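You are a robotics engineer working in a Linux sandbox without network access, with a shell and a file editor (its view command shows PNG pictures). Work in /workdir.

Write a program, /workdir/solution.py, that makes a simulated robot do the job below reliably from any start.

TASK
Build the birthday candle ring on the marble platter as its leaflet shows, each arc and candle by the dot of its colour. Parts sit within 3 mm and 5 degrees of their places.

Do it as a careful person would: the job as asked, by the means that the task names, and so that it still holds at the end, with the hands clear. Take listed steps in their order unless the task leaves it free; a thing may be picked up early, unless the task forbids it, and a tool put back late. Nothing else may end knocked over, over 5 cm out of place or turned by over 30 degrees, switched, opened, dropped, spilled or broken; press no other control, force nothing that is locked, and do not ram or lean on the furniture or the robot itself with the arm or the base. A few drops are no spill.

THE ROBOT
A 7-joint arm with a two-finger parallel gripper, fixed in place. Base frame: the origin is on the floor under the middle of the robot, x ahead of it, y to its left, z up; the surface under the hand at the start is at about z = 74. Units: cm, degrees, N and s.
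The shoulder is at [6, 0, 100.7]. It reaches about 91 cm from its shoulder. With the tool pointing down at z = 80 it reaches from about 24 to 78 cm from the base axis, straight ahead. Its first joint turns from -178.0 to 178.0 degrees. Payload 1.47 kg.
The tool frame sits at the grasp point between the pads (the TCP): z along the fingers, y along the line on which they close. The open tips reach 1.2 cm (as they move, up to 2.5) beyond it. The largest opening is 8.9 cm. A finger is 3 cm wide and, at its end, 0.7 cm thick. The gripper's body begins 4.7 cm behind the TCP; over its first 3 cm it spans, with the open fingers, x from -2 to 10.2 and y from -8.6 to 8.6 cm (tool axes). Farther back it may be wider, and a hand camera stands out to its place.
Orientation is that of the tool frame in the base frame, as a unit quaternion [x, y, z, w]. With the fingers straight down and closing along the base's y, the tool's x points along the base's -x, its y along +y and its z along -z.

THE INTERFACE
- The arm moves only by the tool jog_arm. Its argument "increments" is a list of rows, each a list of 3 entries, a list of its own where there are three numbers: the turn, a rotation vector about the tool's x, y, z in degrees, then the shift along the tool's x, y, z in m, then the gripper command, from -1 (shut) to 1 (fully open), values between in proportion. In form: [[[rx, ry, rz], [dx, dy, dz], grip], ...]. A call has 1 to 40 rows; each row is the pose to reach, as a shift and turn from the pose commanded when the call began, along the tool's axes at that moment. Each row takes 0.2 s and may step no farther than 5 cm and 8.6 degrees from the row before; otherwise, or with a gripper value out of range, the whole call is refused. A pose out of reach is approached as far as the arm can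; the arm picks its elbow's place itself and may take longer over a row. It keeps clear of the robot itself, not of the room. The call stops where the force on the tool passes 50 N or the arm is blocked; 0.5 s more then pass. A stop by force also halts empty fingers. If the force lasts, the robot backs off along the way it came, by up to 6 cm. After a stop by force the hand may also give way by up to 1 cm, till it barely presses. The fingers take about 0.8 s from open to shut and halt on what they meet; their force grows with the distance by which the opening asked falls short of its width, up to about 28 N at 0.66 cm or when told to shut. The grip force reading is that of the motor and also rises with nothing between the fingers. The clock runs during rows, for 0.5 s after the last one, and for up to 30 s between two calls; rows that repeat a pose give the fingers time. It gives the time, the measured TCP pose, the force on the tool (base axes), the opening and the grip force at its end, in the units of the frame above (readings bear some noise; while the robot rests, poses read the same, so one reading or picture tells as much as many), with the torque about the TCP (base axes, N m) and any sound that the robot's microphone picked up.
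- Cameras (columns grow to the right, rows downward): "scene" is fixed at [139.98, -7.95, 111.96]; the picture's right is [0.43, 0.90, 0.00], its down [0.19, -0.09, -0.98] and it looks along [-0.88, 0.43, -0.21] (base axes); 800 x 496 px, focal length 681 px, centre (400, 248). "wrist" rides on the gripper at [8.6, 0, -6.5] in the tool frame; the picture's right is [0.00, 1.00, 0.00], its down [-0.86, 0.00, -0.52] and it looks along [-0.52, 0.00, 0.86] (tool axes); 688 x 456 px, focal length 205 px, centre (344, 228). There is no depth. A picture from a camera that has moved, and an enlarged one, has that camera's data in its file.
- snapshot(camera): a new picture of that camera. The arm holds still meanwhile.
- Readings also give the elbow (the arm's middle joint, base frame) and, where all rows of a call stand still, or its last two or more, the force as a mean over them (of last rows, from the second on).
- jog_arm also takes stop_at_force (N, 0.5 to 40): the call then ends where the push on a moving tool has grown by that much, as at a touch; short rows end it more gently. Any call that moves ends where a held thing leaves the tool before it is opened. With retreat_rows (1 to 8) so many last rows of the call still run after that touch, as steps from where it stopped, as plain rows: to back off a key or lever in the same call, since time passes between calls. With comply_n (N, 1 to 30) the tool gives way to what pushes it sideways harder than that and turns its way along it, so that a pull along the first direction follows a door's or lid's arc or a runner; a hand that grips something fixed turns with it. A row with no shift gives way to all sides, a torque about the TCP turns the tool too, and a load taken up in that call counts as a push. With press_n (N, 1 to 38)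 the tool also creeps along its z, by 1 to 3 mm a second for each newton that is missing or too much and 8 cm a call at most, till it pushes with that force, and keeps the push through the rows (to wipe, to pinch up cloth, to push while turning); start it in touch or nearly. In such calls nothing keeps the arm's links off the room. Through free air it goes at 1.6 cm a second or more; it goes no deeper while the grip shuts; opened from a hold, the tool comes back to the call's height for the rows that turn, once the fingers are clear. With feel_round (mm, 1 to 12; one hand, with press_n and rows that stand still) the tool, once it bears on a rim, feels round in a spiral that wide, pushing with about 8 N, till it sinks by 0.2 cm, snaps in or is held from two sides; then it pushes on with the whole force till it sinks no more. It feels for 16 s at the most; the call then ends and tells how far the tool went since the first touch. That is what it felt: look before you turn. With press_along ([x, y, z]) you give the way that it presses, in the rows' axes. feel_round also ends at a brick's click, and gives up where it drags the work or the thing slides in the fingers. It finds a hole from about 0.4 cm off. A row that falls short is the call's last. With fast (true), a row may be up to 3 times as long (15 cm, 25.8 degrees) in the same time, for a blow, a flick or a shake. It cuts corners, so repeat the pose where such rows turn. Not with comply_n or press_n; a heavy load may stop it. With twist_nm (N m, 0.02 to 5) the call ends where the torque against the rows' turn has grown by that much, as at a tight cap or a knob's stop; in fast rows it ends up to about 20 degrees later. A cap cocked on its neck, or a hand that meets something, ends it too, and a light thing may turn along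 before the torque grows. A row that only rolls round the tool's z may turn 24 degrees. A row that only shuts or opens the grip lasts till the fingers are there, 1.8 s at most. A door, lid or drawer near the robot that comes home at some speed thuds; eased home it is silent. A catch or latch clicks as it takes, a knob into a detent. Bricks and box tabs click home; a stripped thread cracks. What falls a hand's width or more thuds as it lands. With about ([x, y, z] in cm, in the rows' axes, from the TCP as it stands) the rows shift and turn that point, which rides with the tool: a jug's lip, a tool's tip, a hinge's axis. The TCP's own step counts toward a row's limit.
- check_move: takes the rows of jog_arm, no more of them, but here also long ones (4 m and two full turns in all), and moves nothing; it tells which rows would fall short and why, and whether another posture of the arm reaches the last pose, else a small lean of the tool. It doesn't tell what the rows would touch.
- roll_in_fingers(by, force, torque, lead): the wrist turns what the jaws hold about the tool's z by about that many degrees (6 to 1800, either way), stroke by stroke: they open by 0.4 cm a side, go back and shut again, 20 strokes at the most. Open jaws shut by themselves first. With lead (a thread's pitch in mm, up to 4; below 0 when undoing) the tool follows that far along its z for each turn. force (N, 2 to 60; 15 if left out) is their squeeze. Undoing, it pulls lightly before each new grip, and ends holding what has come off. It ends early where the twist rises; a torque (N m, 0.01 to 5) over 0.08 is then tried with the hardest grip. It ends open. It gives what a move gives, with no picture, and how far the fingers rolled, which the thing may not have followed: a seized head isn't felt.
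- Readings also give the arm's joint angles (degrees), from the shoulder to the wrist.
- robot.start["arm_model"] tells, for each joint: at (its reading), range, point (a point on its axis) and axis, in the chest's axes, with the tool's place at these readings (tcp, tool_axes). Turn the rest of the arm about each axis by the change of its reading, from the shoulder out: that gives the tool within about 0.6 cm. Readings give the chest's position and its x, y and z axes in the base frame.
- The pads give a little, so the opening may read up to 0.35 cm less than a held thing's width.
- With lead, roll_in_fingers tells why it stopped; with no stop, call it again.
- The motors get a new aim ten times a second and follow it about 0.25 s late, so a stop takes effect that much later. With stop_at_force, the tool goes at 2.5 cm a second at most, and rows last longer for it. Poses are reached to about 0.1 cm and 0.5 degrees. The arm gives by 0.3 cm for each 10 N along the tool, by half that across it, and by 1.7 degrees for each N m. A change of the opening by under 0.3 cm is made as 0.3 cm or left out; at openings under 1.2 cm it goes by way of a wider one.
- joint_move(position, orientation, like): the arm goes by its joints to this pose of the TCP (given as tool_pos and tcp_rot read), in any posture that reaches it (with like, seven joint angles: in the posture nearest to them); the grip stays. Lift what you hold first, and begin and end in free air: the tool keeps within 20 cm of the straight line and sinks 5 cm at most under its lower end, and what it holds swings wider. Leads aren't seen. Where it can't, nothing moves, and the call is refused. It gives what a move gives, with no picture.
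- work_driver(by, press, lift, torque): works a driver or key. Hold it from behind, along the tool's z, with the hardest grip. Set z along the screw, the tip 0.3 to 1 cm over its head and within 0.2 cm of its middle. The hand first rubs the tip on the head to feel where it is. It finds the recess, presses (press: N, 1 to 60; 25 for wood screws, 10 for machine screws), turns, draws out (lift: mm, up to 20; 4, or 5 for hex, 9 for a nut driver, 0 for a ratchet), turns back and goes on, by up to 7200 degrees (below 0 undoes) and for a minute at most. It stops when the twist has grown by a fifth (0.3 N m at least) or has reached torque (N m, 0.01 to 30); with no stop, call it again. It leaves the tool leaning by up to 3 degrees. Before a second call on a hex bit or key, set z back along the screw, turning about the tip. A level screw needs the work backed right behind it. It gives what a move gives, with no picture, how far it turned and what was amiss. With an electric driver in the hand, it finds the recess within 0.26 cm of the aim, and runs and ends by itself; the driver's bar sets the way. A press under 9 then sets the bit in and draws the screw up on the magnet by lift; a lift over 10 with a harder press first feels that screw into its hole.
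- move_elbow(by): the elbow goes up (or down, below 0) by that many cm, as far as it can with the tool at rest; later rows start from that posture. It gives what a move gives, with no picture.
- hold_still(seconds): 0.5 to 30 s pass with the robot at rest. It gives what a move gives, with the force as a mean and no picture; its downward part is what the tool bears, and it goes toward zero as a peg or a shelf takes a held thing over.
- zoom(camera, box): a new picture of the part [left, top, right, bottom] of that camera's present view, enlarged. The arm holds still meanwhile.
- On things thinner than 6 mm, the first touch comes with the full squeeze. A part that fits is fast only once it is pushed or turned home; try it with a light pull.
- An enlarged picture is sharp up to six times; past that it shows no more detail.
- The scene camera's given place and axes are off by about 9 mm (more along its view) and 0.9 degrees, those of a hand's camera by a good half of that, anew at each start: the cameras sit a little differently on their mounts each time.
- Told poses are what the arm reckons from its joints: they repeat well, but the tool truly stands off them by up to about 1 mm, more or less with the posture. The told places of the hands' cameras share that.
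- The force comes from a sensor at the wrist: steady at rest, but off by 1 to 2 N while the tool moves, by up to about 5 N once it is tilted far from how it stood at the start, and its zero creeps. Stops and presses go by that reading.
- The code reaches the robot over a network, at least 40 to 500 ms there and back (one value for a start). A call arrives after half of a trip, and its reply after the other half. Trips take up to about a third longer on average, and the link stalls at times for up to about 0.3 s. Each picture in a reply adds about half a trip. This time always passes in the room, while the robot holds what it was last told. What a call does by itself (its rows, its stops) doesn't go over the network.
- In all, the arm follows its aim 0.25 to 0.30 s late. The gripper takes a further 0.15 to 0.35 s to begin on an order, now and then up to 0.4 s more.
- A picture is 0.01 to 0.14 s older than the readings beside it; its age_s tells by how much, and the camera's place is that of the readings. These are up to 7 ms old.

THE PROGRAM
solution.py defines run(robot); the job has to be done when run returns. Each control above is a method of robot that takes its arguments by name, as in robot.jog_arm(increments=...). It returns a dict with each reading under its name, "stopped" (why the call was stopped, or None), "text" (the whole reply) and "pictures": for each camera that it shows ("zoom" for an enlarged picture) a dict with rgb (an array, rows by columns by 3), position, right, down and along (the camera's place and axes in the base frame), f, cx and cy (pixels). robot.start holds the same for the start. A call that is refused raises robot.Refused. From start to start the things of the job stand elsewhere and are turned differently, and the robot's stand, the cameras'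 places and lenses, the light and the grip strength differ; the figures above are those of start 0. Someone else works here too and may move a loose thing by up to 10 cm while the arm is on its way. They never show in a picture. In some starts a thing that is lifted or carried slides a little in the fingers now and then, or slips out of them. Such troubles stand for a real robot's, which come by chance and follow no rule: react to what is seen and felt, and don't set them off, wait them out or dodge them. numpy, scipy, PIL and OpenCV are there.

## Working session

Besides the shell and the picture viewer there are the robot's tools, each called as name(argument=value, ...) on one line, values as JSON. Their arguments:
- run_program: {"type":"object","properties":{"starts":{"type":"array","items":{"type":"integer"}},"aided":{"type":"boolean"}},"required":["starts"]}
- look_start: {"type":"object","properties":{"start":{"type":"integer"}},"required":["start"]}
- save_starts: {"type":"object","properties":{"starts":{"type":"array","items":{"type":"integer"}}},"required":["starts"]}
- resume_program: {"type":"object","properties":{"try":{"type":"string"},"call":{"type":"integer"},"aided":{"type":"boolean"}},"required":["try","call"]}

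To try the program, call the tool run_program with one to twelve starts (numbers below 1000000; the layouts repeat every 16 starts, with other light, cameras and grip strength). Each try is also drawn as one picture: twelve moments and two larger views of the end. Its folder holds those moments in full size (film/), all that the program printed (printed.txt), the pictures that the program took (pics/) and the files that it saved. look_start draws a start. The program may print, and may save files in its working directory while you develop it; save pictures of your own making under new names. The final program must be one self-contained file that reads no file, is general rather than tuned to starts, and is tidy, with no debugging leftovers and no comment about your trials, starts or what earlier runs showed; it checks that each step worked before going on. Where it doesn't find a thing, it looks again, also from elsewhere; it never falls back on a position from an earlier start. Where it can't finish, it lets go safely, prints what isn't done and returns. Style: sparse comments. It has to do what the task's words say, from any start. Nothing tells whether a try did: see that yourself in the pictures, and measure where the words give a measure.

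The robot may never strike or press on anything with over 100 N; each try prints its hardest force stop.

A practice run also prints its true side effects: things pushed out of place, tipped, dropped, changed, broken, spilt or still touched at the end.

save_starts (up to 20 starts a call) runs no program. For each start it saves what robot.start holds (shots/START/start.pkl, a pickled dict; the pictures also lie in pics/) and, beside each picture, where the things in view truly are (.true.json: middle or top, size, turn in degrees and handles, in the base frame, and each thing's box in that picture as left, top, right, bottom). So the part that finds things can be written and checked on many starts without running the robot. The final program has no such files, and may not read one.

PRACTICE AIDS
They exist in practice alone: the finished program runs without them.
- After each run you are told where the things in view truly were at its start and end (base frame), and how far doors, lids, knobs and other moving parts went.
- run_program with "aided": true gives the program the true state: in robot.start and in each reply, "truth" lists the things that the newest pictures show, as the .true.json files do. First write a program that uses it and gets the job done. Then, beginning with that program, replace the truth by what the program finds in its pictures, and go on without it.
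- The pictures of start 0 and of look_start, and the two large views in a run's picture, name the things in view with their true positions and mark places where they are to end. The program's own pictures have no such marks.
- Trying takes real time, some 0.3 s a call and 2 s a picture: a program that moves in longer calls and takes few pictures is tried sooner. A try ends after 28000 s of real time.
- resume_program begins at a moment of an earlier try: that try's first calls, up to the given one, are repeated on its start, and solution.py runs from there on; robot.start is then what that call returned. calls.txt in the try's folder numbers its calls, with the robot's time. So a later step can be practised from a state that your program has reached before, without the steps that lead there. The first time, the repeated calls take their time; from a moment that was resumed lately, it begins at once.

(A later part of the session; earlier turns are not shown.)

View /workdir/v/scene0.png

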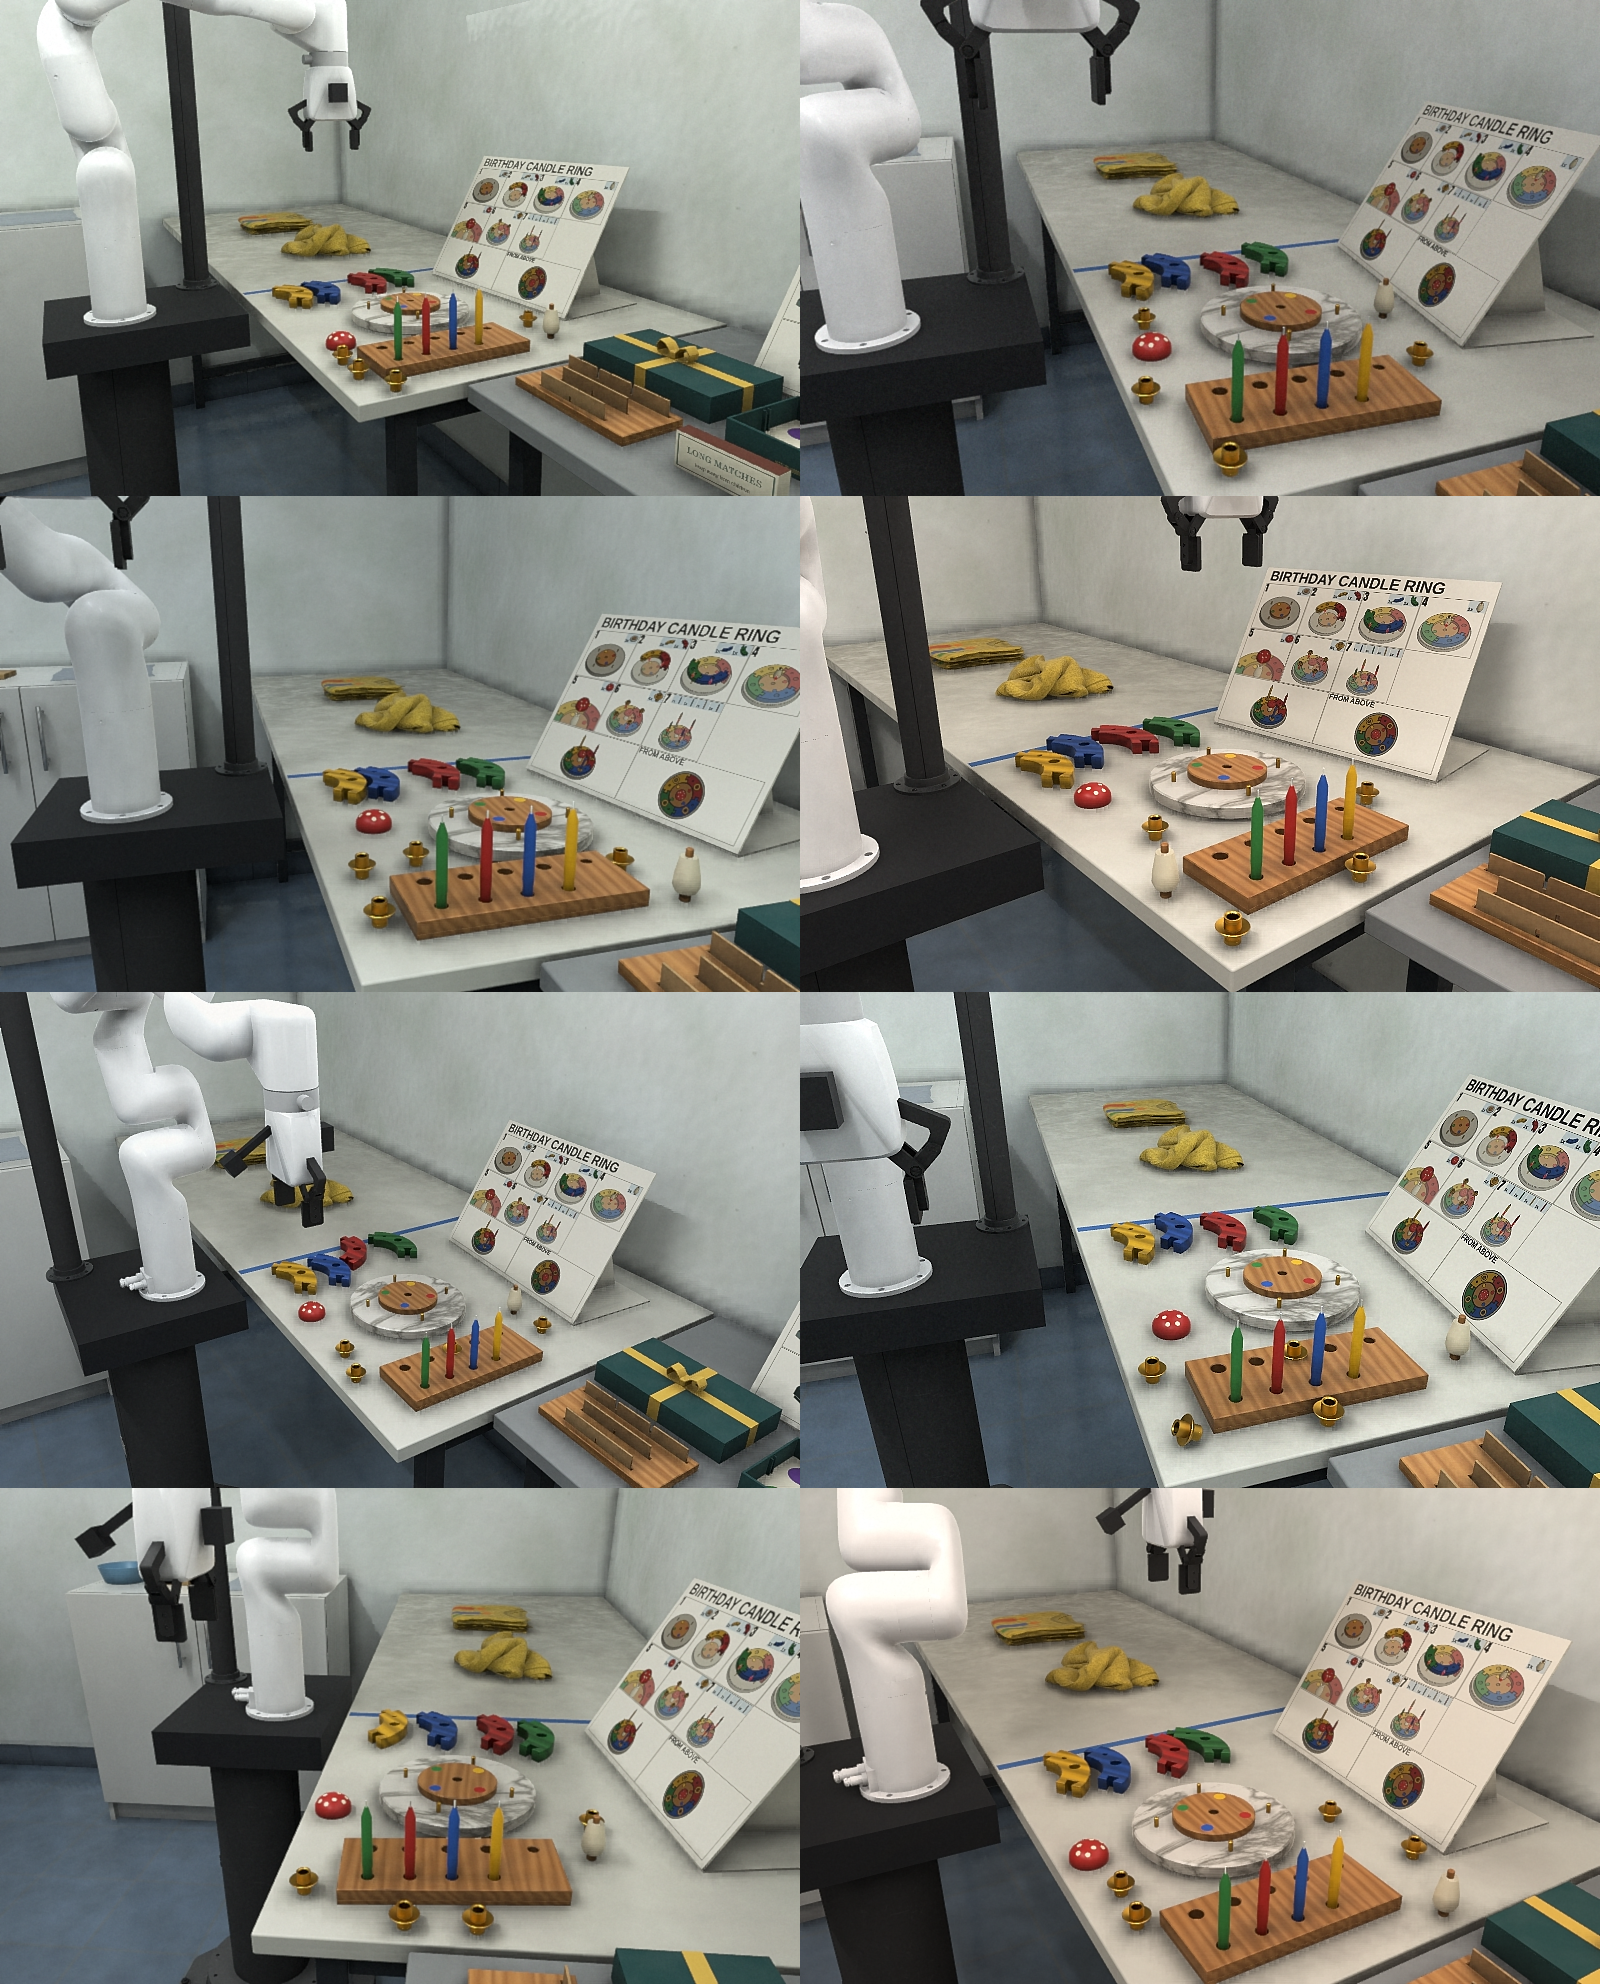

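View /workdir/v/wrist0.png

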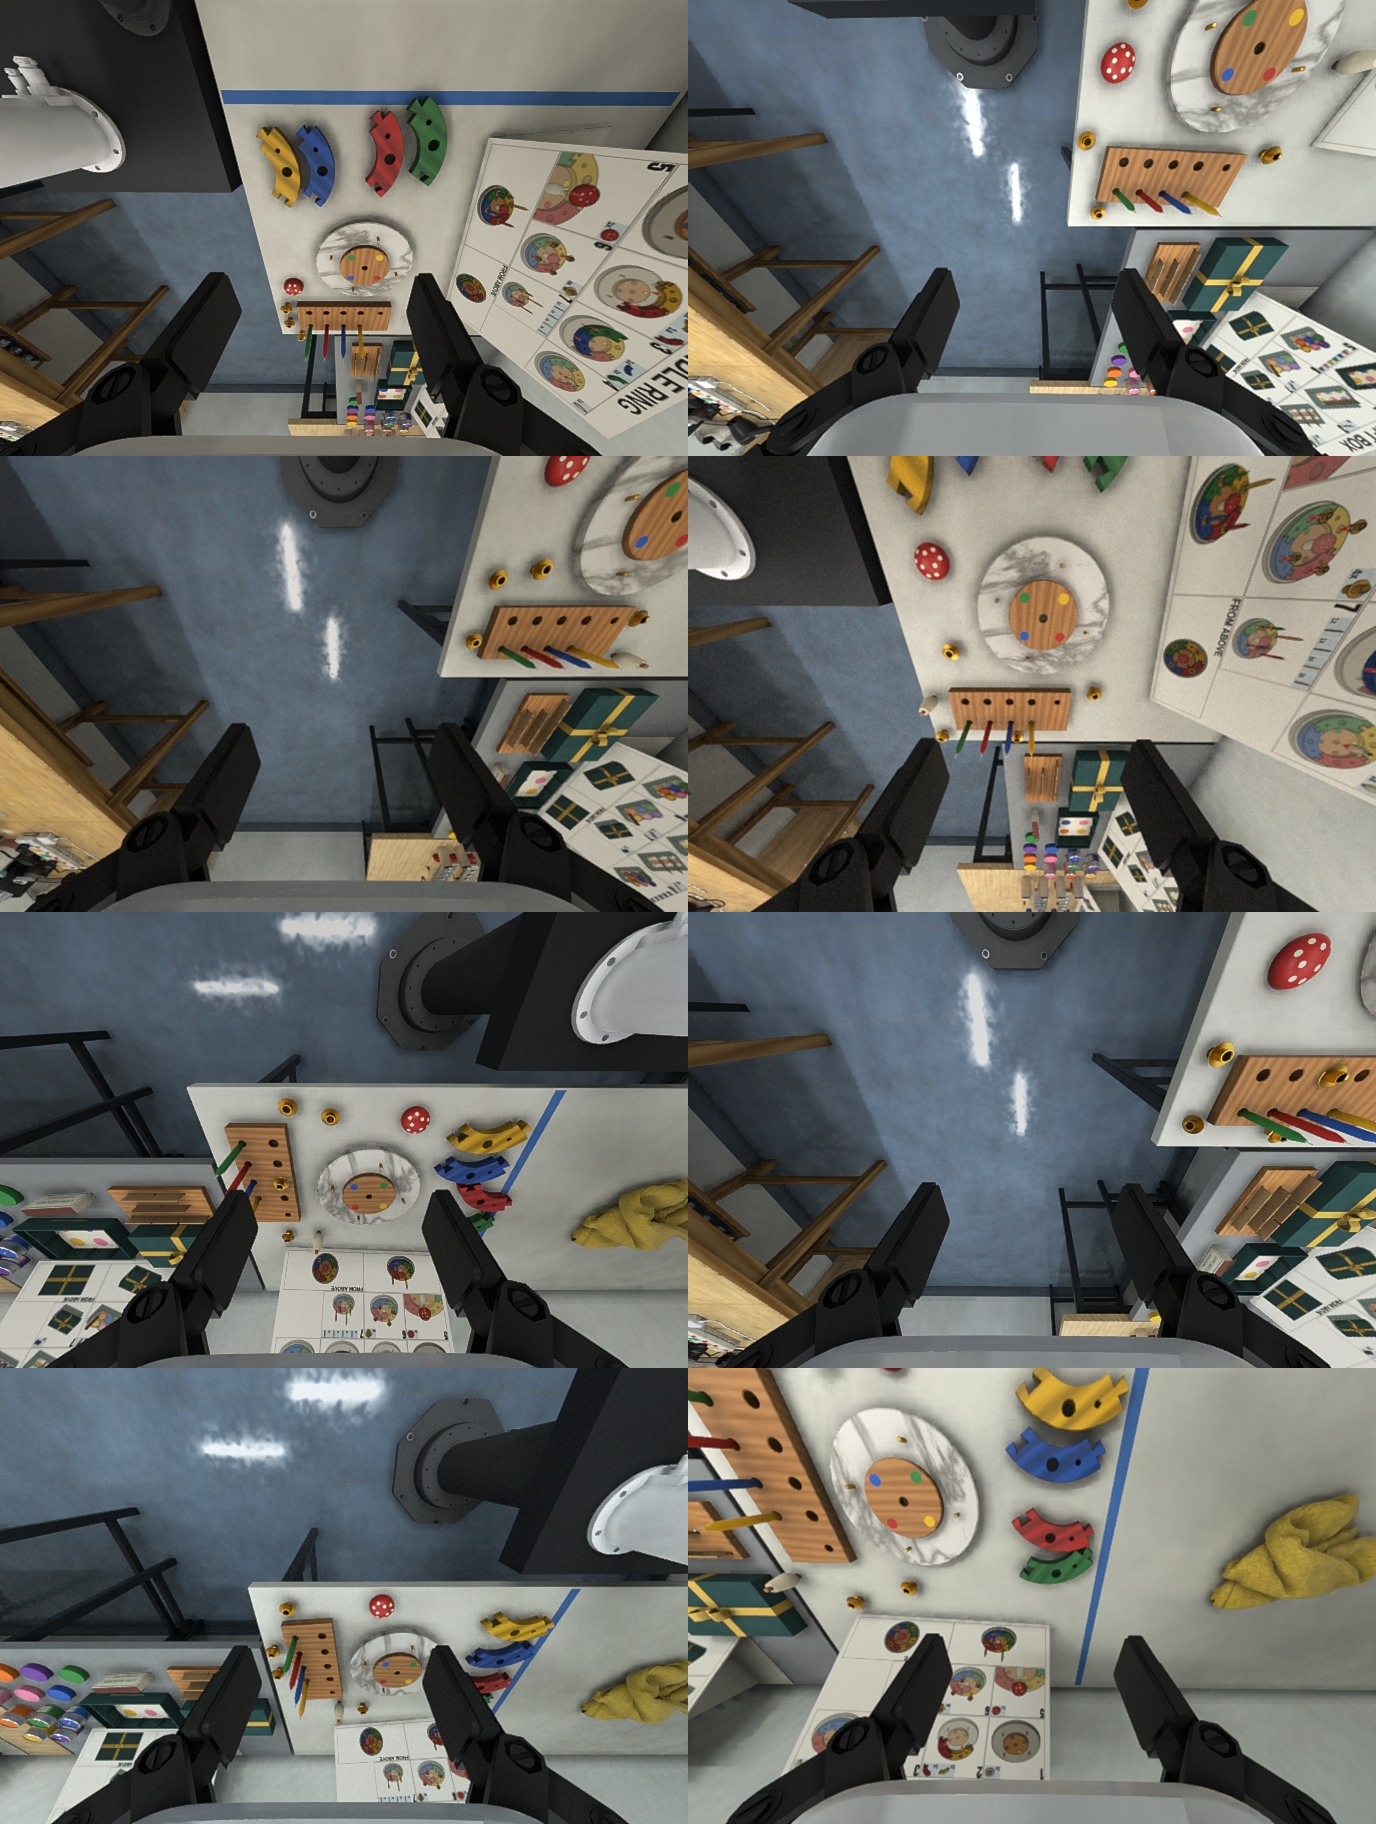

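View /workdir/v/scene1.png

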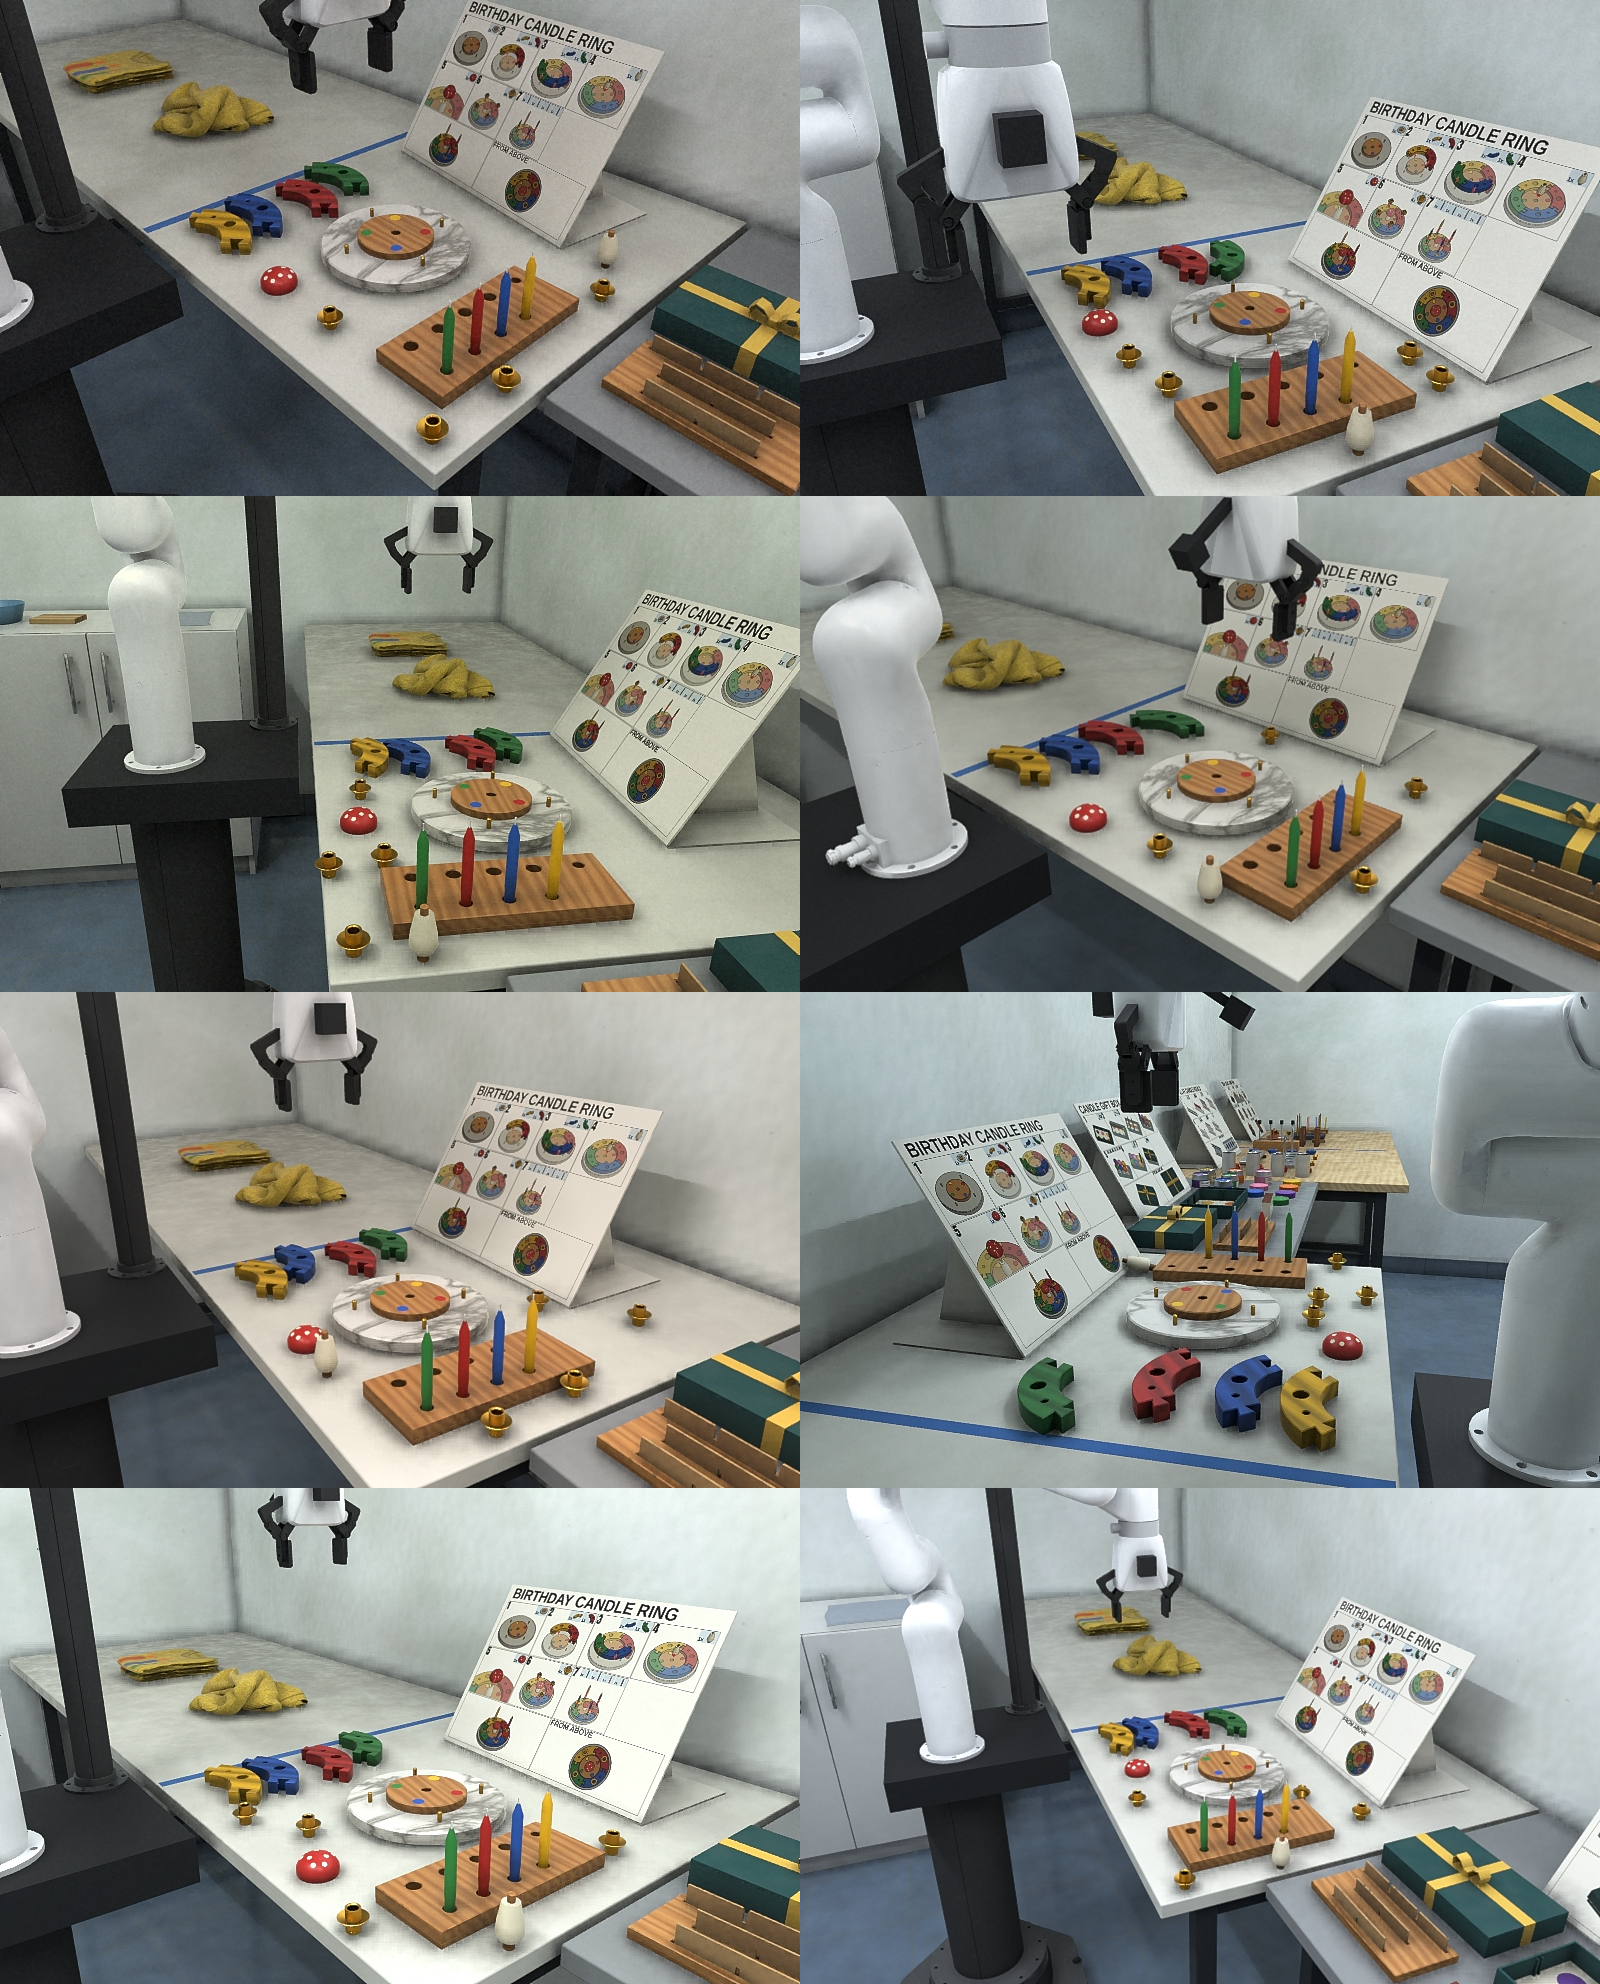

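```bash
cd /workdir; python3 -c "
import pickle,json
for s in range(16):
    d=pickle.load(open(f'shots/{s}/start.pkl','rb'))
    print('==',s,d['tool_pos'],d['tcp_rot'],d['joint angles'],d['chest position'],'f',d['pictures']['wrist']['f'],d['pictures']['scene']['f'],d['pictures']['scene']['position'])
    T={}
    for c in ('scene','wrist'):
        for t in json.load(open(f'shots/{s}/pics/000_{c}.true.json'))['things']:
            T[(t['name'],tuple(t['centre']))]=t
    print('; '.join(f\"{''.join(w[0] for w in k[0].split())} {t['centre'][0]},{t['centre'][1]},{t['foot_top_z'][0]} y{t['yaw']:.0f}\"+(f' TILT{t[\"tilt\"]}' if t['tilt'] else '') for k,t in sorted(T.items())))
"
```

```text
== 0 [9.84, 41.9, 104.74] [0.001, 1.0, 0.0, 0.0] [84.3, -11.4, 0.4, 115.8, 0.1, 75.5, -95.3] [-0.0, 0.0, 100.72] f 205.2 681.4 [139.98  -7.95 111.96]
bc 55.3,42.9,74.6 y0; bwa 11.1,38.0,74.0 y45; bcc 47.4,62.8,74.0 y-169; bcc 48.5,27.7,74.0 y75; bcc 54.8,27.6,74.0 y-18; bcc 61.1,30.4,74.0 y-69; gc 55.3,33.7,74.6 y0; gwa 7.2,55.9,74.0 y57; rc 55.3,38.3,74.6 y0; rwa 9.1,49.3,74.0 y44; rmp 32.5,47.5,74.0 y0; th 41.1,30.3,74.0 y115; ts 54.2,62.3,74.0 y-81; yc 55.3,47.5,74.6 y0; ywa 11.4,31.9,74.0 y48
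== 1 [37.66, 21.48, 107.62] [0.001, 1.0, 0.0, 0.0] [55.4, -19.7, -17.6, 117.8, -5.9, 81.2, -140.1] [0.0, 0.01, 100.7] f 205.2 654.4 [ 96.48  14.26 112.45]
bc 44.3,46.6,74.6 y-3; bwa -1.6,43.6,74.0 y49; bcc 16.5,35.1,74.0 y10; bcc 34.5,30.6,74.0 y174; bcc 37.2,64.0,74.0 y49; bcc 48.7,34.8,74.0 y177; cr 41.5,46.9,74.0 y-3; gc 43.7,37.5,74.6 y-3; gwa -1.9,61.4,74.0 y41; rc 44.0,42.1,74.6 y-3; rwa 0.9,52.9,74.0 y45; rmp 22.5,52.5,74.0 y0; th 23.7,34.2,74.0 y22; ts 24.2,67.7,74.0 y9; yc 44.5,51.2,74.6 y-3; ywa 0.3,37.1,74.0 y44
== 2 [42.66, 1.88, 109.16] [0.0, 1.0, 0.0, 0.0] [79.4, -43.9, -50.3, 115.3, -32.4, 95.4, -144.8] [0.01, -0.0, 100.69] f 205.2 673.3 [107.09  13.52 107.63]
bc 50.3,42.9,74.6 y0; bwa 6.5,37.5,74.0 y46; bcc 36.3,35.3,74.0 y-39; bcc 37.9,28.4,74.0 y-39; bcc 44.5,57.3,74.0 y-47; bcc 48.9,27.8,74.0 y78; gc 50.3,33.7,74.6 y0; gwa 5.9,55.7,74.0 y45; rc 50.3,38.3,74.6 y0; rwa 4.1,48.1,74.0 y53; rmp 29.6,50.2,74.0 y2; th 23.2,33.2,74.0 y-172; ts 52.6,59.9,74.0 y17; yc 50.3,47.5,74.6 y0; ywa 6.2,32.3,74.0 y45
== 3 [18.03, 47.77, 105.06] [-0.003, 1.0, -0.001, 0.0] [75.6, 2.6, 0.3, 100.1, -0.1, 77.3, -104.5] [0.01, -0.01, 100.7] f 205.2 681.4 [ 85.6   -8.23 111.52]
bc 40.3,42.9,74.6 y0; bwa -7.1,39.0,74.0 y43; bcc 23.9,32.7,74.0 y-5; bcc 32.8,60.2,74.0 y-31; bcc 44.9,26.6,74.0 y59; bcc 45.0,44.1,74.0 y-127; cr 37.5,43.0,74.0 y0; gc 40.3,33.7,74.6 y0; gwa -5.6,56.4,74.0 y43; rc 40.3,38.3,74.6 y0; rwa -7.2,47.9,74.0 y57; rmp 17.4,49.2,74.0 y-1; th 9.8,32.3,74.0 y66; ts 35.0,26.4,74.0 y-118; yc 40.3,47.5,74.6 y0; ywa -3.2,31.8,74.0 y42
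== 4 [17.58, -37.39, 101.21] [0.001, 1.0, 0.0, 0.001] [-72.7, -16.5, -0.1, 126.5, 0.0, 70.0, 107.3] [-0.02, 0.01, 100.71] f 205.2 681.4 [ -19.85 -124.55  138.08]
bc 37.9,-55.3,74.6 y-90; bwa 35.1,-11.2,74.0 y-45; bcc 21.8,-46.3,74.0 y-39; bcc 23.6,-39.3,74.0 y-95; bcc 37.9,-49.7,74.7 y-90; bcc 56.7,-51.0,74.0 y-60; cr 38.0,-52.5,74.0 y-90; gc 28.7,-55.3,74.6 y-90; gwa 52.5,-7.5,74.0 y-34; rc 33.3,-55.3,74.6 y-90; rwa 43.0,-6.0,74.0 y-74; rmp 40.8,-31.8,74.0 y-86; th 24.6,-24.5,74.0 y-86; ts 56.7,-43.4,74.0 y76; yc 42.5,-55.3,74.6 y-90; ywa 27.6,-10.6,74.0 y-41
== 5 [46.01, 6.21, 99.13] [0.002, 1.0, 0.001, 0.001] [88.6, -40.0, -64.1, 124.5, -36.2, 78.2, -140.5] [0.0, -0.02, 100.7] f 205.2 650.8 [103.04  18.74 118.97]
bc 50.3,47.9,74.6 y0; bwa 3.6,44.5,74.0 y37; bcc 42.1,31.7,74.0 y-156; bcc 44.7,47.9,74.7 y0; bcc 52.8,32.7,73.0 y-175 TILT62; bcc 54.5,47.3,74.0 y-109; gc 50.3,38.7,74.6 y0; gwa 5.9,62.6,74.0 y40; rc 50.3,43.3,74.6 y0; rwa 5.9,52.9,74.0 y45; rmp 27.5,54.1,74.0 y-9; th 32.4,36.5,74.0 y51; ts 48.6,67.3,74.0 y-121; yc 50.3,52.5,74.6 y0; ywa 5.9,37.1,74.0 y46
== 6 [8.99, -44.86, 101.5] [0.0, 1.0, 0.001, 0.0] [-84.8, -5.3, -1.3, 114.9, -0.1, 70.5, 93.9] [-0.0, 0.01, 100.69] f 205.2 661.2 [  38.03 -113.61  118.33]
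bc 39.0,-54.2,74.6 y-85; bwa 35.8,-9.4,74.0 y-31; bcc 22.9,-55.6,74.0 y-116; bcc 34.3,-60.5,74.0 y38; bcc 41.7,-60.5,74.0 y46; bcc 56.6,-39.6,74.0 y-129; cr 38.9,-51.4,74.0 y-85; gc 29.9,-54.9,74.6 y-85; gwa 52.1,-12.2,74.0 y-48; rc 34.4,-54.5,74.6 y-85; rwa 45.6,-10.1,74.0 y-43; rmp 39.5,-32.7,74.0 y-90; th 22.9,-37.4,74.0 y-69; ts 55.6,-46.2,74.0 y52; yc 43.6,-53.8,74.6 y-85; ywa 27.5,-9.4,74.0 y-52
== 7 [44.04, -14.25, 104.08] [0.0, 1.0, 0.0, 0.0] [-103.3, -41.9, 61.1, 117.0, 35.8, 87.1, 128.0] [0.01, -0.01, 100.71] f 205.2 681.4 [  -0.24 -101.86  122.09]
bc 37.9,-55.3,74.6 y-90; bwa 34.1,-11.0,74.0 y-53; bcc 23.3,-46.4,74.0 y58; bcc 24.0,-40.3,74.0 y135; bcc 55.9,-38.4,74.0 y-136; bcc 59.4,-50.5,74.0 y176; crl 73.9,-31.8,74.0 y-93; gc 28.7,-55.3,74.6 y-90; gwa 50.9,-9.7,74.0 y-32; rc 33.3,-55.3,74.6 y-90; rwa 44.5,-10.6,74.0 y-59; rmp 40.1,-33.6,74.0 y-86; th 23.2,-32.0,74.0 y167; ts 54.2,-60.5,74.0 y62; yc 42.5,-55.3,74.6 y-90; ywa 28.0,-9.3,74.0 y-52
== 8 [39.9, 33.66, 105.88] [0.002, 1.0, 0.001, 0.0] [44.7, -0.5, 0.1, 102.4, 0.1, 78.0, -135.1] [0.01, 0.0, 100.72] f 205.2 667.8 [ 91.49  -7.67 126.12]
bc 55.3,42.9,74.6 y0; bwa 9.7,38.5,74.0 y39; bcc 38.7,30.6,74.0 y-38; bcc 58.4,59.7,74.0 y-23; bcc 59.8,26.9,74.0 y32; bcc 60.3,37.8,74.0 y-96; cr 52.5,43.0,74.0 y0; gc 55.3,33.7,74.6 y0; gwa 8.5,55.7,74.0 y50; rc 55.3,38.3,74.6 y0; rwa 10.8,47.9,74.0 y45; rmp 31.5,48.3,74.0 y3; th 27.0,31.1,74.0 y-17; ts 54.6,66.8,74.0 y32; yc 55.3,47.5,74.6 y0; ywa 10.6,32.2,74.0 y42
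== 9 [45.95, 20.48, 98.37] [0.001, 1.0, 0.0, -0.001] [26.9, -4.4, 0.2, 119.1, 0.0, 65.4, -152.8] [0.0, 0.01, 100.68] f 205.2 681.4 [100.19  11.5  119.92]
bc 50.3,47.9,74.6 y0; bwa 5.9,43.3,74.0 y45; bcc 30.1,34.7,74.0 y-53; bcc 38.1,36.7,74.0 y53; bcc 45.0,66.3,74.0 y-132; bcc 51.0,65.6,74.0 y63; cr 47.5,48.0,74.0 y0; gc 50.3,38.7,74.6 y0; gwa 7.1,60.2,74.0 y17; rc 50.3,43.3,74.6 y0; rwa 5.7,53.3,74.0 y42; rmp 28.4,52.9,74.0 y7; th 19.0,34.5,74.0 y-162; ts 56.2,49.9,74.0 y-85; yc 50.3,52.5,74.6 y0; ywa 6.5,36.4,74.0 y44
== 10 [5.94, 44.81, 101.9] [-0.001, 1.0, -0.001, 0.0] [89.7, -5.7, 0.4, 114.6, 0.0, 71.1, -90.0] [-0.01, 0.01, 100.7] f 205.2 650.7 [110.6   22.68 114.77]
bc 55.3,42.9,74.6 y0; bwa 11.9,39.2,74.0 y54; bcc 24.7,30.4,74.0 y39; bcc 43.9,31.4,74.0 y-173; bcc 45.0,24.9,74.0 y-121; bcc 59.1,26.5,74.0 y-132; crl 23.7,76.7,74.0 y-1; gc 55.3,33.7,74.6 y0; gwa 7.9,56.0,74.0 y51; rc 55.3,38.3,74.6 y0; rwa 11.2,50.2,74.0 y54; rmp 32.5,47.5,74.0 y0; th 33.4,29.3,74.0 y14; ts 60.8,32.9,74.0 y172; yc 55.3,47.5,74.6 y0; ywa 10.6,33.0,74.0 y44
== 11 [33.99, -29.04, 102.47] [0.001, 1.0, 0.0, 0.0] [-46.8, -14.4, 0.6, 122.5, 0.2, 72.0, 133.8] [0.0, 0.0, 100.7] f 205.2 681.4 [-22.8  -72.35 121.26]
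bc 37.9,-40.3,74.6 y-90; bwa 34.6,5.3,74.0 y-53; bcc 25.1,-23.7,74.0 y-62; bcc 35.4,-45.5,74.0 y-84; bcc 59.3,-40.4,74.0 y-23; bcc 60.1,-14.5,74.0 y82; cr 38.0,-37.5,74.0 y-90; gc 28.7,-40.3,74.6 y-90; gwa 52.9,2.4,74.0 y-33; rc 33.3,-40.3,74.6 y-90; rwa 42.9,5.2,74.0 y-46; rmp 40.9,-19.2,74.0 y-88; th 24.2,-11.4,74.0 y23; ts 22.5,-33.9,74.0 y164; yc 42.5,-40.3,74.6 y-90; ywa 27.1,7.9,74.0 y-51
== 12 [17.78, 38.13, 103.42] [0.001, 1.0, 0.0, 0.0] [73.7, -15.4, -0.8, 121.8, -0.2, 73.6, -106.9] [-0.01, 0.02, 100.68] f 205.2 681.4 [ 99.1    0.63 114.87]
bc 50.3,42.9,74.6 y0; bwa 2.8,39.1,74.0 y30; bcc 35.9,61.9,74.0 y160; bcc 46.6,70.1,74.0 y-134; bcc 54.4,50.5,74.0 y-113; bcc 55.5,38.6,74.0 y-142; cr 47.5,43.0,74.0 y0; gc 50.3,33.7,74.6 y0; gwa 3.0,55.9,74.0 y39; rc 50.3,38.3,74.6 y0; rwa 6.0,47.9,74.0 y42; rmp 28.2,45.5,74.0 y0; th 28.1,30.1,74.0 y102; ts 36.2,29.0,74.0 y-57; yc 50.3,47.5,74.6 y0; ywa 6.2,32.3,74.0 y45
== 13 [45.64, -7.68, 105.53] [-0.001, 1.0, 0.0, -0.001] [-96.0, -44.4, 60.0, 114.8, 37.3, 91.0, 135.8] [-0.01, -0.0, 100.69] f 205.2 642.8 [ 23.55  57.08 107.98]
bc 43.9,-46.3,74.6 y-87; bwa 34.2,-2.9,74.0 y-55; bcc 21.7,-34.4,74.0 y-169; bcc 26.6,-50.6,74.0 y84; bcc 28.6,-32.1,74.0 y-111; bcc 28.8,-24.6,74.0 y167; crl 71.5,-27.3,74.0 y-91; gc 34.7,-46.8,74.6 y-87; gwa 54.7,2.5,74.0 y-20; rc 39.3,-46.5,74.6 y-87; rwa 43.3,-2.6,74.0 y-51; rmp 44.2,-23.7,74.0 y-86; th 24.7,-17.0,74.0 y128; ts 59.6,-41.1,73.1 y-70 TILT75; yc 48.5,-46.1,74.6 y-87; ywa 27.3,-1.2,74.0 y-45
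== 14 [-0.14, 50.39, 106.18] [0.0, 1.0, 0.0, 0.001] [96.3, 5.6, 0.8, 94.6, -0.1, 79.8, -83.0] [-0.0, 0.01, 100.69] f 205.2 681.4 [ 92.47  -6.04 113.6 ]
bc 50.3,42.9,74.6 y0; bwa 4.9,38.3,74.0 y41; bcc 16.3,28.4,74.0 y-17; bcc 24.6,33.1,74.0 y169; bcc 45.1,25.8,74.0 y80; bcc 51.1,59.0,74.0 y17; gc 50.3,33.7,74.6 y0; gwa 3.2,56.2,74.0 y25; rc 50.3,38.3,74.6 y0; rwa 5.9,47.8,74.0 y33; rmp 28.2,49.5,74.0 y-10; th 33.3,29.1,74.0 y153; ts 56.4,35.6,74.0 y-82; yc 50.3,47.5,74.6 y0; ywa 4.8,32.2,74.0 y41
== 15 [14.3, 38.93, 100.95] [0.0, 1.0, 0.0, 0.0] [78.1, -15.1, -0.1, 125.6, 0.0, 69.5, -102.0] [0.01, 0.0, 100.7] f 205.2 681.4 [140.28   1.58 136.87]
bc 60.3,42.9,74.6 y0; bwa 13.8,37.8,74.0 y45; bcc 40.8,28.9,74.0 y-109; bcc 49.8,56.7,72.7 y42 TILT65; bcc 59.1,62.9,74.0 y-32; bcc 65.5,28.6,74.0 y25; gc 60.3,33.7,74.6 y0; gwa 15.9,56.7,74.0 y54; rc 60.3,38.3,74.6 y0; rwa 13.8,48.5,74.0 y60; rmp 37.5,47.5,74.0 y0; th 29.1,32.4,74.0 y4; ts 66.4,43.7,74.0 y-1; yc 60.3,47.5,74.6 y0; ywa 14.9,32.1,74.0 y44
```

```bash
cd /workdir; cat > solution.py <<'E'
def run(robot):
    for b in ([410,60,720,290],[450,85,570,150],[555,90,700,165],[435,135,545,200],[530,140,640,210],[430,185,520,245],[530,195,630,265],
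              [200,210,410,310],[340,240,520,330],[330,300,480,460],[380,255,620,420],[405,400,465,455],[335,340,395,410],[265,275,325,320]):
        r=robot.zoom(camera='scene',box=b)
    print(r['text']); print({k:v for k,v in r['pictures']['zoom'].items() if k!='rgb'}, r['pictures']['zoom']['rgb'].shape)
    print([x for x in dir(robot)])
    r=robot.jog_arm(increments=[[[0,0,0],[0,0,0.01],1]])
    print(r['text'], list(r.keys()), list(r['pictures'].keys()))
    r=robot.zoom(camera='wrist',box=[280,70,440,230])
    print(r['text']); print({k:v for k,v in r['pictures']['zoom'].items() if k!='rgb'}, r['pictures']['zoom']['rgb'].shape)
    r=robot.snapshot(camera='wrist')
    print(r['text'], list(r.keys()))
    r=robot.check_move(increments=[[[0,0,0],[0,0,0.01],1],[[0,0,0],[0,0.9,0.01],1]])
    print(r)
    r=robot.hold_still(seconds=0.5)
    print(r)
E
```

```text
(no output)
```

run_program(starts=[3], aided=true)

```text
start 3: the program ran to its end; ended at 7 s after 19 calls; force stops 0; side effects: none; picture: runs/002_start3/film.png
truly, at the start (base frame, cm): round marble platter middle [17.4, 49.2, 75.7], turned -1.0 degrees; red wooden arc middle [-7.2, 47.9, 75.0], turned 57.0 degrees; brass candle cup middle [23.9, 32.7, 75.4], turned -5.0 degrees; red candle middle [40.3, 38.3, 80.0], turned 0.0 degrees; yellow wooden arc middle [-3.2, 31.8, 75.0], turned 42.0 degrees; brass candle cup middle [45.0, 44.1, 75.4], turned -127.0 degrees; yellow candle middle [40.3, 47.5, 80.0], turned 0.0 degrees; green wooden arc middle [-5.6, 56.4, 75.0], turned 43.0 degrees; brass candle cup middle [44.9, 26.6, 75.4], turned 59.0 degrees; green candle middle [40.3, 33.7, 80.0], turned 0.0 degrees; blue wooden arc middle [-7.1, 39.0, 75.0], turned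 43.0 degrees; brass candle cup middle [32.8, 60.2, 75.4], turned -31.0 degrees; blue candle middle [40.3, 42.9, 80.0], turned 0.0 degrees; toadstool stem middle [35.0, 26.4, 76.9], turned -118.0 degrees; toadstool hat middle [9.8, 32.3, 75.2], turned 66.0 degrees; candle rack middle [37.5, 43.0, 75.0], turned 0.0 degrees
truly, at the end (base frame, cm): round marble platter middle [17.4, 49.2, 75.7], turned -1.0 degrees; red wooden arc middle [-7.2, 47.9, 75.0], turned 57.0 degrees; brass candle cup middle [23.9, 32.7, 75.4], turned -5.0 degrees; red candle middle [40.3, 38.3, 80.0], turned 0.0 degrees; yellow wooden arc middle [-3.2, 31.8, 75.0], turned 42.0 degrees; brass candle cup middle [45.0, 44.1, 75.4], turned -127.0 degrees; yellow candle middle [40.3, 47.5, 80.0], turned 0.0 degrees; green wooden arc middle [-5.6, 56.4, 75.0], turned 43.0 degrees; brass candle cup middle [44.9, 26.6, 75.4], turned 59.0 degrees; green candle middle [40.3, 33.7, 80.0], turned 0.0 degrees; blue wooden arc middle [-7.1, 39.0, 75.0], turned 43.0 degrees; brass candle cup middle [32.8, 60.2, 75.4], turned -31.0 degrees; blue candle middle [40.3, 42.9, 80.0], turned 0.0 degrees; toadstool stem middle [35.0, 26.4, 76.9], turned -118.0 degrees; toadstool hat middle [9.8, 32.3, 75.2], turned 66.0 degrees; candle rack middle [37.5, 43.0, 75.0], turned 0.0 degrees
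orce': [0.05, -0.04, 0.02], 'torque': [0.0, 0.01, 0.0], 'finger_gap': 8.88, 'gripper_force': 0.0, 'joint angles': [75.5, 2.7, 0.4, 101.6, -0.1, 75.7, -104.4], 'elbow': [7.59, 6.41, 129.7], 'chest position': [0.01, -0.01, 100.7], 'chest axes': [[1.0, 0.0, 0.0], [0.0, 1.0, 0.0], [0.0, 0.0, 1.0]], 'truth': [{'name': 'round marble platter', 'centre': [17.4, 49.2, 75.7], 'size': [21.6, 21.6, 3.4], 'yaw': -1.0, 'tilt': 0, 'foot_top_z': [74.0, 77.4]}, {'name': 'red wooden arc', 'centre': [-7.2, 47.9, 75.0], 'size': [11.1, 9.8, 2.0], 'yaw': 57.0, 'tilt': 0, 'foot_top_z': [74.0, 76.0]}, {'name': 'brass candle cup', 'centre': [23.9, 32.7, 75.4], 'size': [3.2, 3.0, 2.7], 'yaw': -5.0, 'tilt': 0, 'foot_top_z': [74.0, 76.7]}, {'name': 'red candle', 'centre': [40.3, 38.3, 80.0], 'size': [1.2, 1.2, 10.8], 'yaw': 0.0, 'tilt': 0, 'foot_top_z': [74.6, 85.4]}, {'name': 'yellow wooden arc', 'centre': [-3.2, 31.8, 75.0], 'size': [11.1, 9.8, 2.0], 'yaw': 42.0, 'tilt': 0, 'foot_top_z': [74.0, 76.0]}, {'name': 'brass candle cup', 'centre': [45.0, 44.1, 75.4], 'size': [3.2, 3.0, 2.7], 'yaw': -127.0, 'tilt': 0, 'foot_top_z': [74.0, 76.7]}, {'name': 'yellow candle', 'centre': [40.3, 47.5, 80.0], 'size': [1.2, 1.2, 10.8], 'yaw': 0.0, 'tilt': 0, 'foot_top_z': [74.6, 85.4]}, {'name': 'green wooden arc', 'centre': [-5.6, 56.4, 75.0], 'size': [11.1, 9.8, 2.0], 'yaw': 43.0, 'tilt': 0, 'foot_top_z': [74.0, 76.0]}, {'name': 'brass candle cup', 'centre': [44.9, 26.6, 75.4], 'size': [3.2, 3.0, 2.7], 'yaw': 59.0, 'tilt': 0, 'foot_top_z': [74.0, 76.7]}, {'name': 'green candle', 'centre': [40.3, 33.7, 80.0], 'size': [1.2, 1.2, 10.8], 'yaw': 0.0, 'tilt': 0, 'foot_top_z': [74.6, 85.4]}, {'name': 'blue wooden arc', 'centre': [-7.1, 39.0, 75.0], 'size': [11.1, 9.8, 2.0], 'yaw': 43.0, 'tilt': 0, 'foot_top_z': [74.0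, 76.0]}, {'name': 'brass candle cup', 'centre': [32.8, 60.2, 75.4], 'size': [3.2, 3.0, 2.7], 'yaw': -31.0, 'tilt': 0, 'foot_top_z': [74.0, 76.7]}, {'name': 'blue candle', 'centre': [40.3, 42.9, 80.0], 'size': [1.2, 1.2, 10.8], 'yaw': 0.0, 'tilt': 0, 'foot_top_z': [74.6, 85.4]}, {'name': 'toadstool stem', 'centre': [35.0, 26.4, 76.9], 'size': [2.8, 2.8, 5.9], 'yaw': -118.0, 'tilt': 0, 'foot_top_z': [74.0, 79.9]}, {'name': 'toadstool hat', 'centre': [9.8, 32.3, 75.2], 'size': [5.0, 5.0, 2.4], 'yaw': 66.0, 'tilt': 0, 'foot_top_z': [74.0, 76.4]}, {'name': 'candle rack', 'centre': [37.5, 43.0, 75.0], 'size': [10.4, 25.0, 2.0], 'yaw': 0.0, 'tilt': 0, 'foot_top_z': [74.0, 76.0]}], 'pictures': {}}
```

```bash
cd /workdir/runs/002_start3; ls . pics film; cut -c1-700 printed.txt; cat calls.txt | head -30
```

```text
.:
calls.txt
film
film.png
pics
printed.txt
solution.py

film:
00_0s.png
01_0s.png
02_0s.png
03_5s.png
04_5s.png
05_5s.png
06_5s.png
07_5s.png
08_5s.png
09_7s.png
10_7s.png
11_7s.png

pics:
000_scene.json
000_scene.png
000_wrist.json
000_wrist.png
001_zoom.json
001_zoom.png
002_zoom.json
002_zoom.png
003_zoom.json
003_zoom.png
004_zoom.json
004_zoom.png
005_zoom.json
005_zoom.png
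006_zoom.json
006_zoom.png
007_zoom.json
007_zoom.png
008_zoom.json
008_zoom.png
009_zoom.json
009_zoom.png
010_zoom.json
010_zoom.png
011_zoom.json
011_zoom.png
012_zoom.json
012_zoom.png
013_zoom.json
013_zoom.png
014_zoom.json
014_zoom.png
017_zoom.json
017_zoom.png
018_wrist.json
018_wrist.png
11.02 times; it has an f, cx and cy of its own
{'position': array([ 85.6 ,  -8.23, 111.52]), 'right': array([0.6038, 0.7972, 0.    ]), 'down': array([ 0.2626, -0.1989, -0.9442]), 'along': array([-0.7527,  0.5701, -0.3294]), 'f': 7510.3, 'cx': 1557.3, 'cy': -297.6, 'age_s': 0.028} (496, 800, 3)
['Refused', '__class__', '__copy__', '__deepcopy__', '__delattr__', '__dict__', '__dir__', '__doc__', '__eq__', '__firstlineno__', '__format__', '__ge__', '__getattr__', '__getattribute__', '__getstate__', '__gt__', '__hash__', '__init__', '__init_subclass__', '__le__', '__lt__', '__module__', '__ne__', '__new__', '__reduce__', '__reduce_ex__', '__repr__', '__setattr__', '__sizeof__', '__static_attributes__', '__str__', '__subclasshook__', '__weakref__', '_answer', '_n', 'start']
clock: 5.3
tool_pos: [18.06, 47.8, 104.07]
tcp_rot: [-0.003, 1.0, -0.001, 0.0]
contact_force: [0.0, -0.3, -0.1]
torque: [0.04, 0.0, 0.01]
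finger_gap: 8.88
gripper_force: 0.0
joint angles: [75.5, 2.7, 0.4, 101.7, -0.1, 75.7, -104.4]
elbow: [7.59, 6.41, 129.7]
joints allow a turn about the tool's z of: [280.0, -70.0]
chest position: [0.01, -0.01, 100.7]
chest axes: [[1.0, 0.0, 0.0], [0.0, 1.0, 0.0], [0.0, 0.0, 1.0]] ['stopped', 'text', 'clock', 'tool_pos', 'tcp_rot', 'contact_force', 'torque', 'finger_gap', 'gripper_force', 'joint angles', 'elbow', "joints allow a turn about the tool's z of", 'chest position', 'chest axes', 'truth', 'pictures'] []
2.85 times; it has an f, cx and cy of its own
{'position': array([  9.46,  47.7 , 110.58]), 'right': array([-0.0073,  1.    , -0.0011]), 'down': array([0.8558, 0.0068, 0.5174]), 'along': array([ 0.5174,  0.0029, -0.8558]), 'f': 584.8, 'cx': 298.4, 'cy': 450.3, 'age_s': 0.049} (456, 688, 3)
taken ['stopped', 'text', 'taken', 'truth', 'pictures']
{'stopped': None, 'text': 'would fall short: row 2 (row 2: the arm is stretched; short by 72.2 cm and 0.0 degrees; no clear posture reaches the last pose from here)', 'would fall short': 'row 2 (row 2: the arm is stretched; short by 72.2 cm and 0.0 degrees; no clear posture reaches the last pose from here)', 'truth': [{'name': 'round marble platter', 'centre': [17.4, 49.2, 75.7], 'size': [21.6, 21.6, 3.4], 'yaw': -1.0, 'tilt': 0, 'foot_top_z': [74.0, 77.4]}, {'name': 'red wooden arc', 'centre': [-7.2, 47.9, 75.0], 'size': [11.1, 9.8, 2.0], 'yaw': 57.0, 'tilt': 0, 'foot_top_z': [74.0, 76.0]}, {'name': 'brass candle cup', 'centre': [23.9, 32.7, 75.4], 'size': [3.2, 3.0, 2.7], 'yaw': -5.0, 'til
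{'stopped': None, 'text': 'clock: 7.3\ntool_pos: [18.05, 47.8, 104.09]\ntcp_rot: [-0.003, 1.0, -0.001, 0.0]\ncontact_force: [0.1, 0.0, 0.0]\nmean force: [0.05, -0.04, 0.02]\ntorque: [0.0, 0.01, 0.0]\nfinger_gap: 8.88\ngripper_force: 0.0\njoint angles: [75.5, 2.7, 0.4, 101.6, -0.1, 75.7, -104.4]\nelbow: [7.59, 6.41, 129.7]\nchest position: [0.01, -0.01, 100.7]\nchest axes: [[1.0, 0.0, 0.0], [0.0, 1.0, 0.0], [0.0, 0.0, 1.0]]', 'clock': 7.3, 'tool_pos': [18.05, 47.8, 104.09], 'tcp_rot': [-0.003, 1.0, -0.001, 0.0], 'contact_force': [0.1, 0.0, 0.0], 'mean force': [0.05, -0.04, 0.02], 'torque': [0.0, 0.01, 0.0], 'finger_gap': 8.88, 'gripper_force': 0.0, 'joint angles': [75.5, 2.7, 0.4, 101.6, -0.1
1 0.1 s zoom
2 0.4 s zoom
3 0.8 s zoom
4 1.1 s zoom
5 1.4 s zoom
6 1.7 s zoom
7 2.0 s zoom
8 2.3 s zoom
9 2.7 s zoom
10 3.0 s zoom
11 3.3 s zoom
12 3.6 s zoom
13 3.9 s zoom
14 4.2 s zoom
15 5.3 s jog_arm
16 5.5 s zoom
17 5.8 s snapshot
18 6.2 s check_move
19 7.3 s hold_still
```

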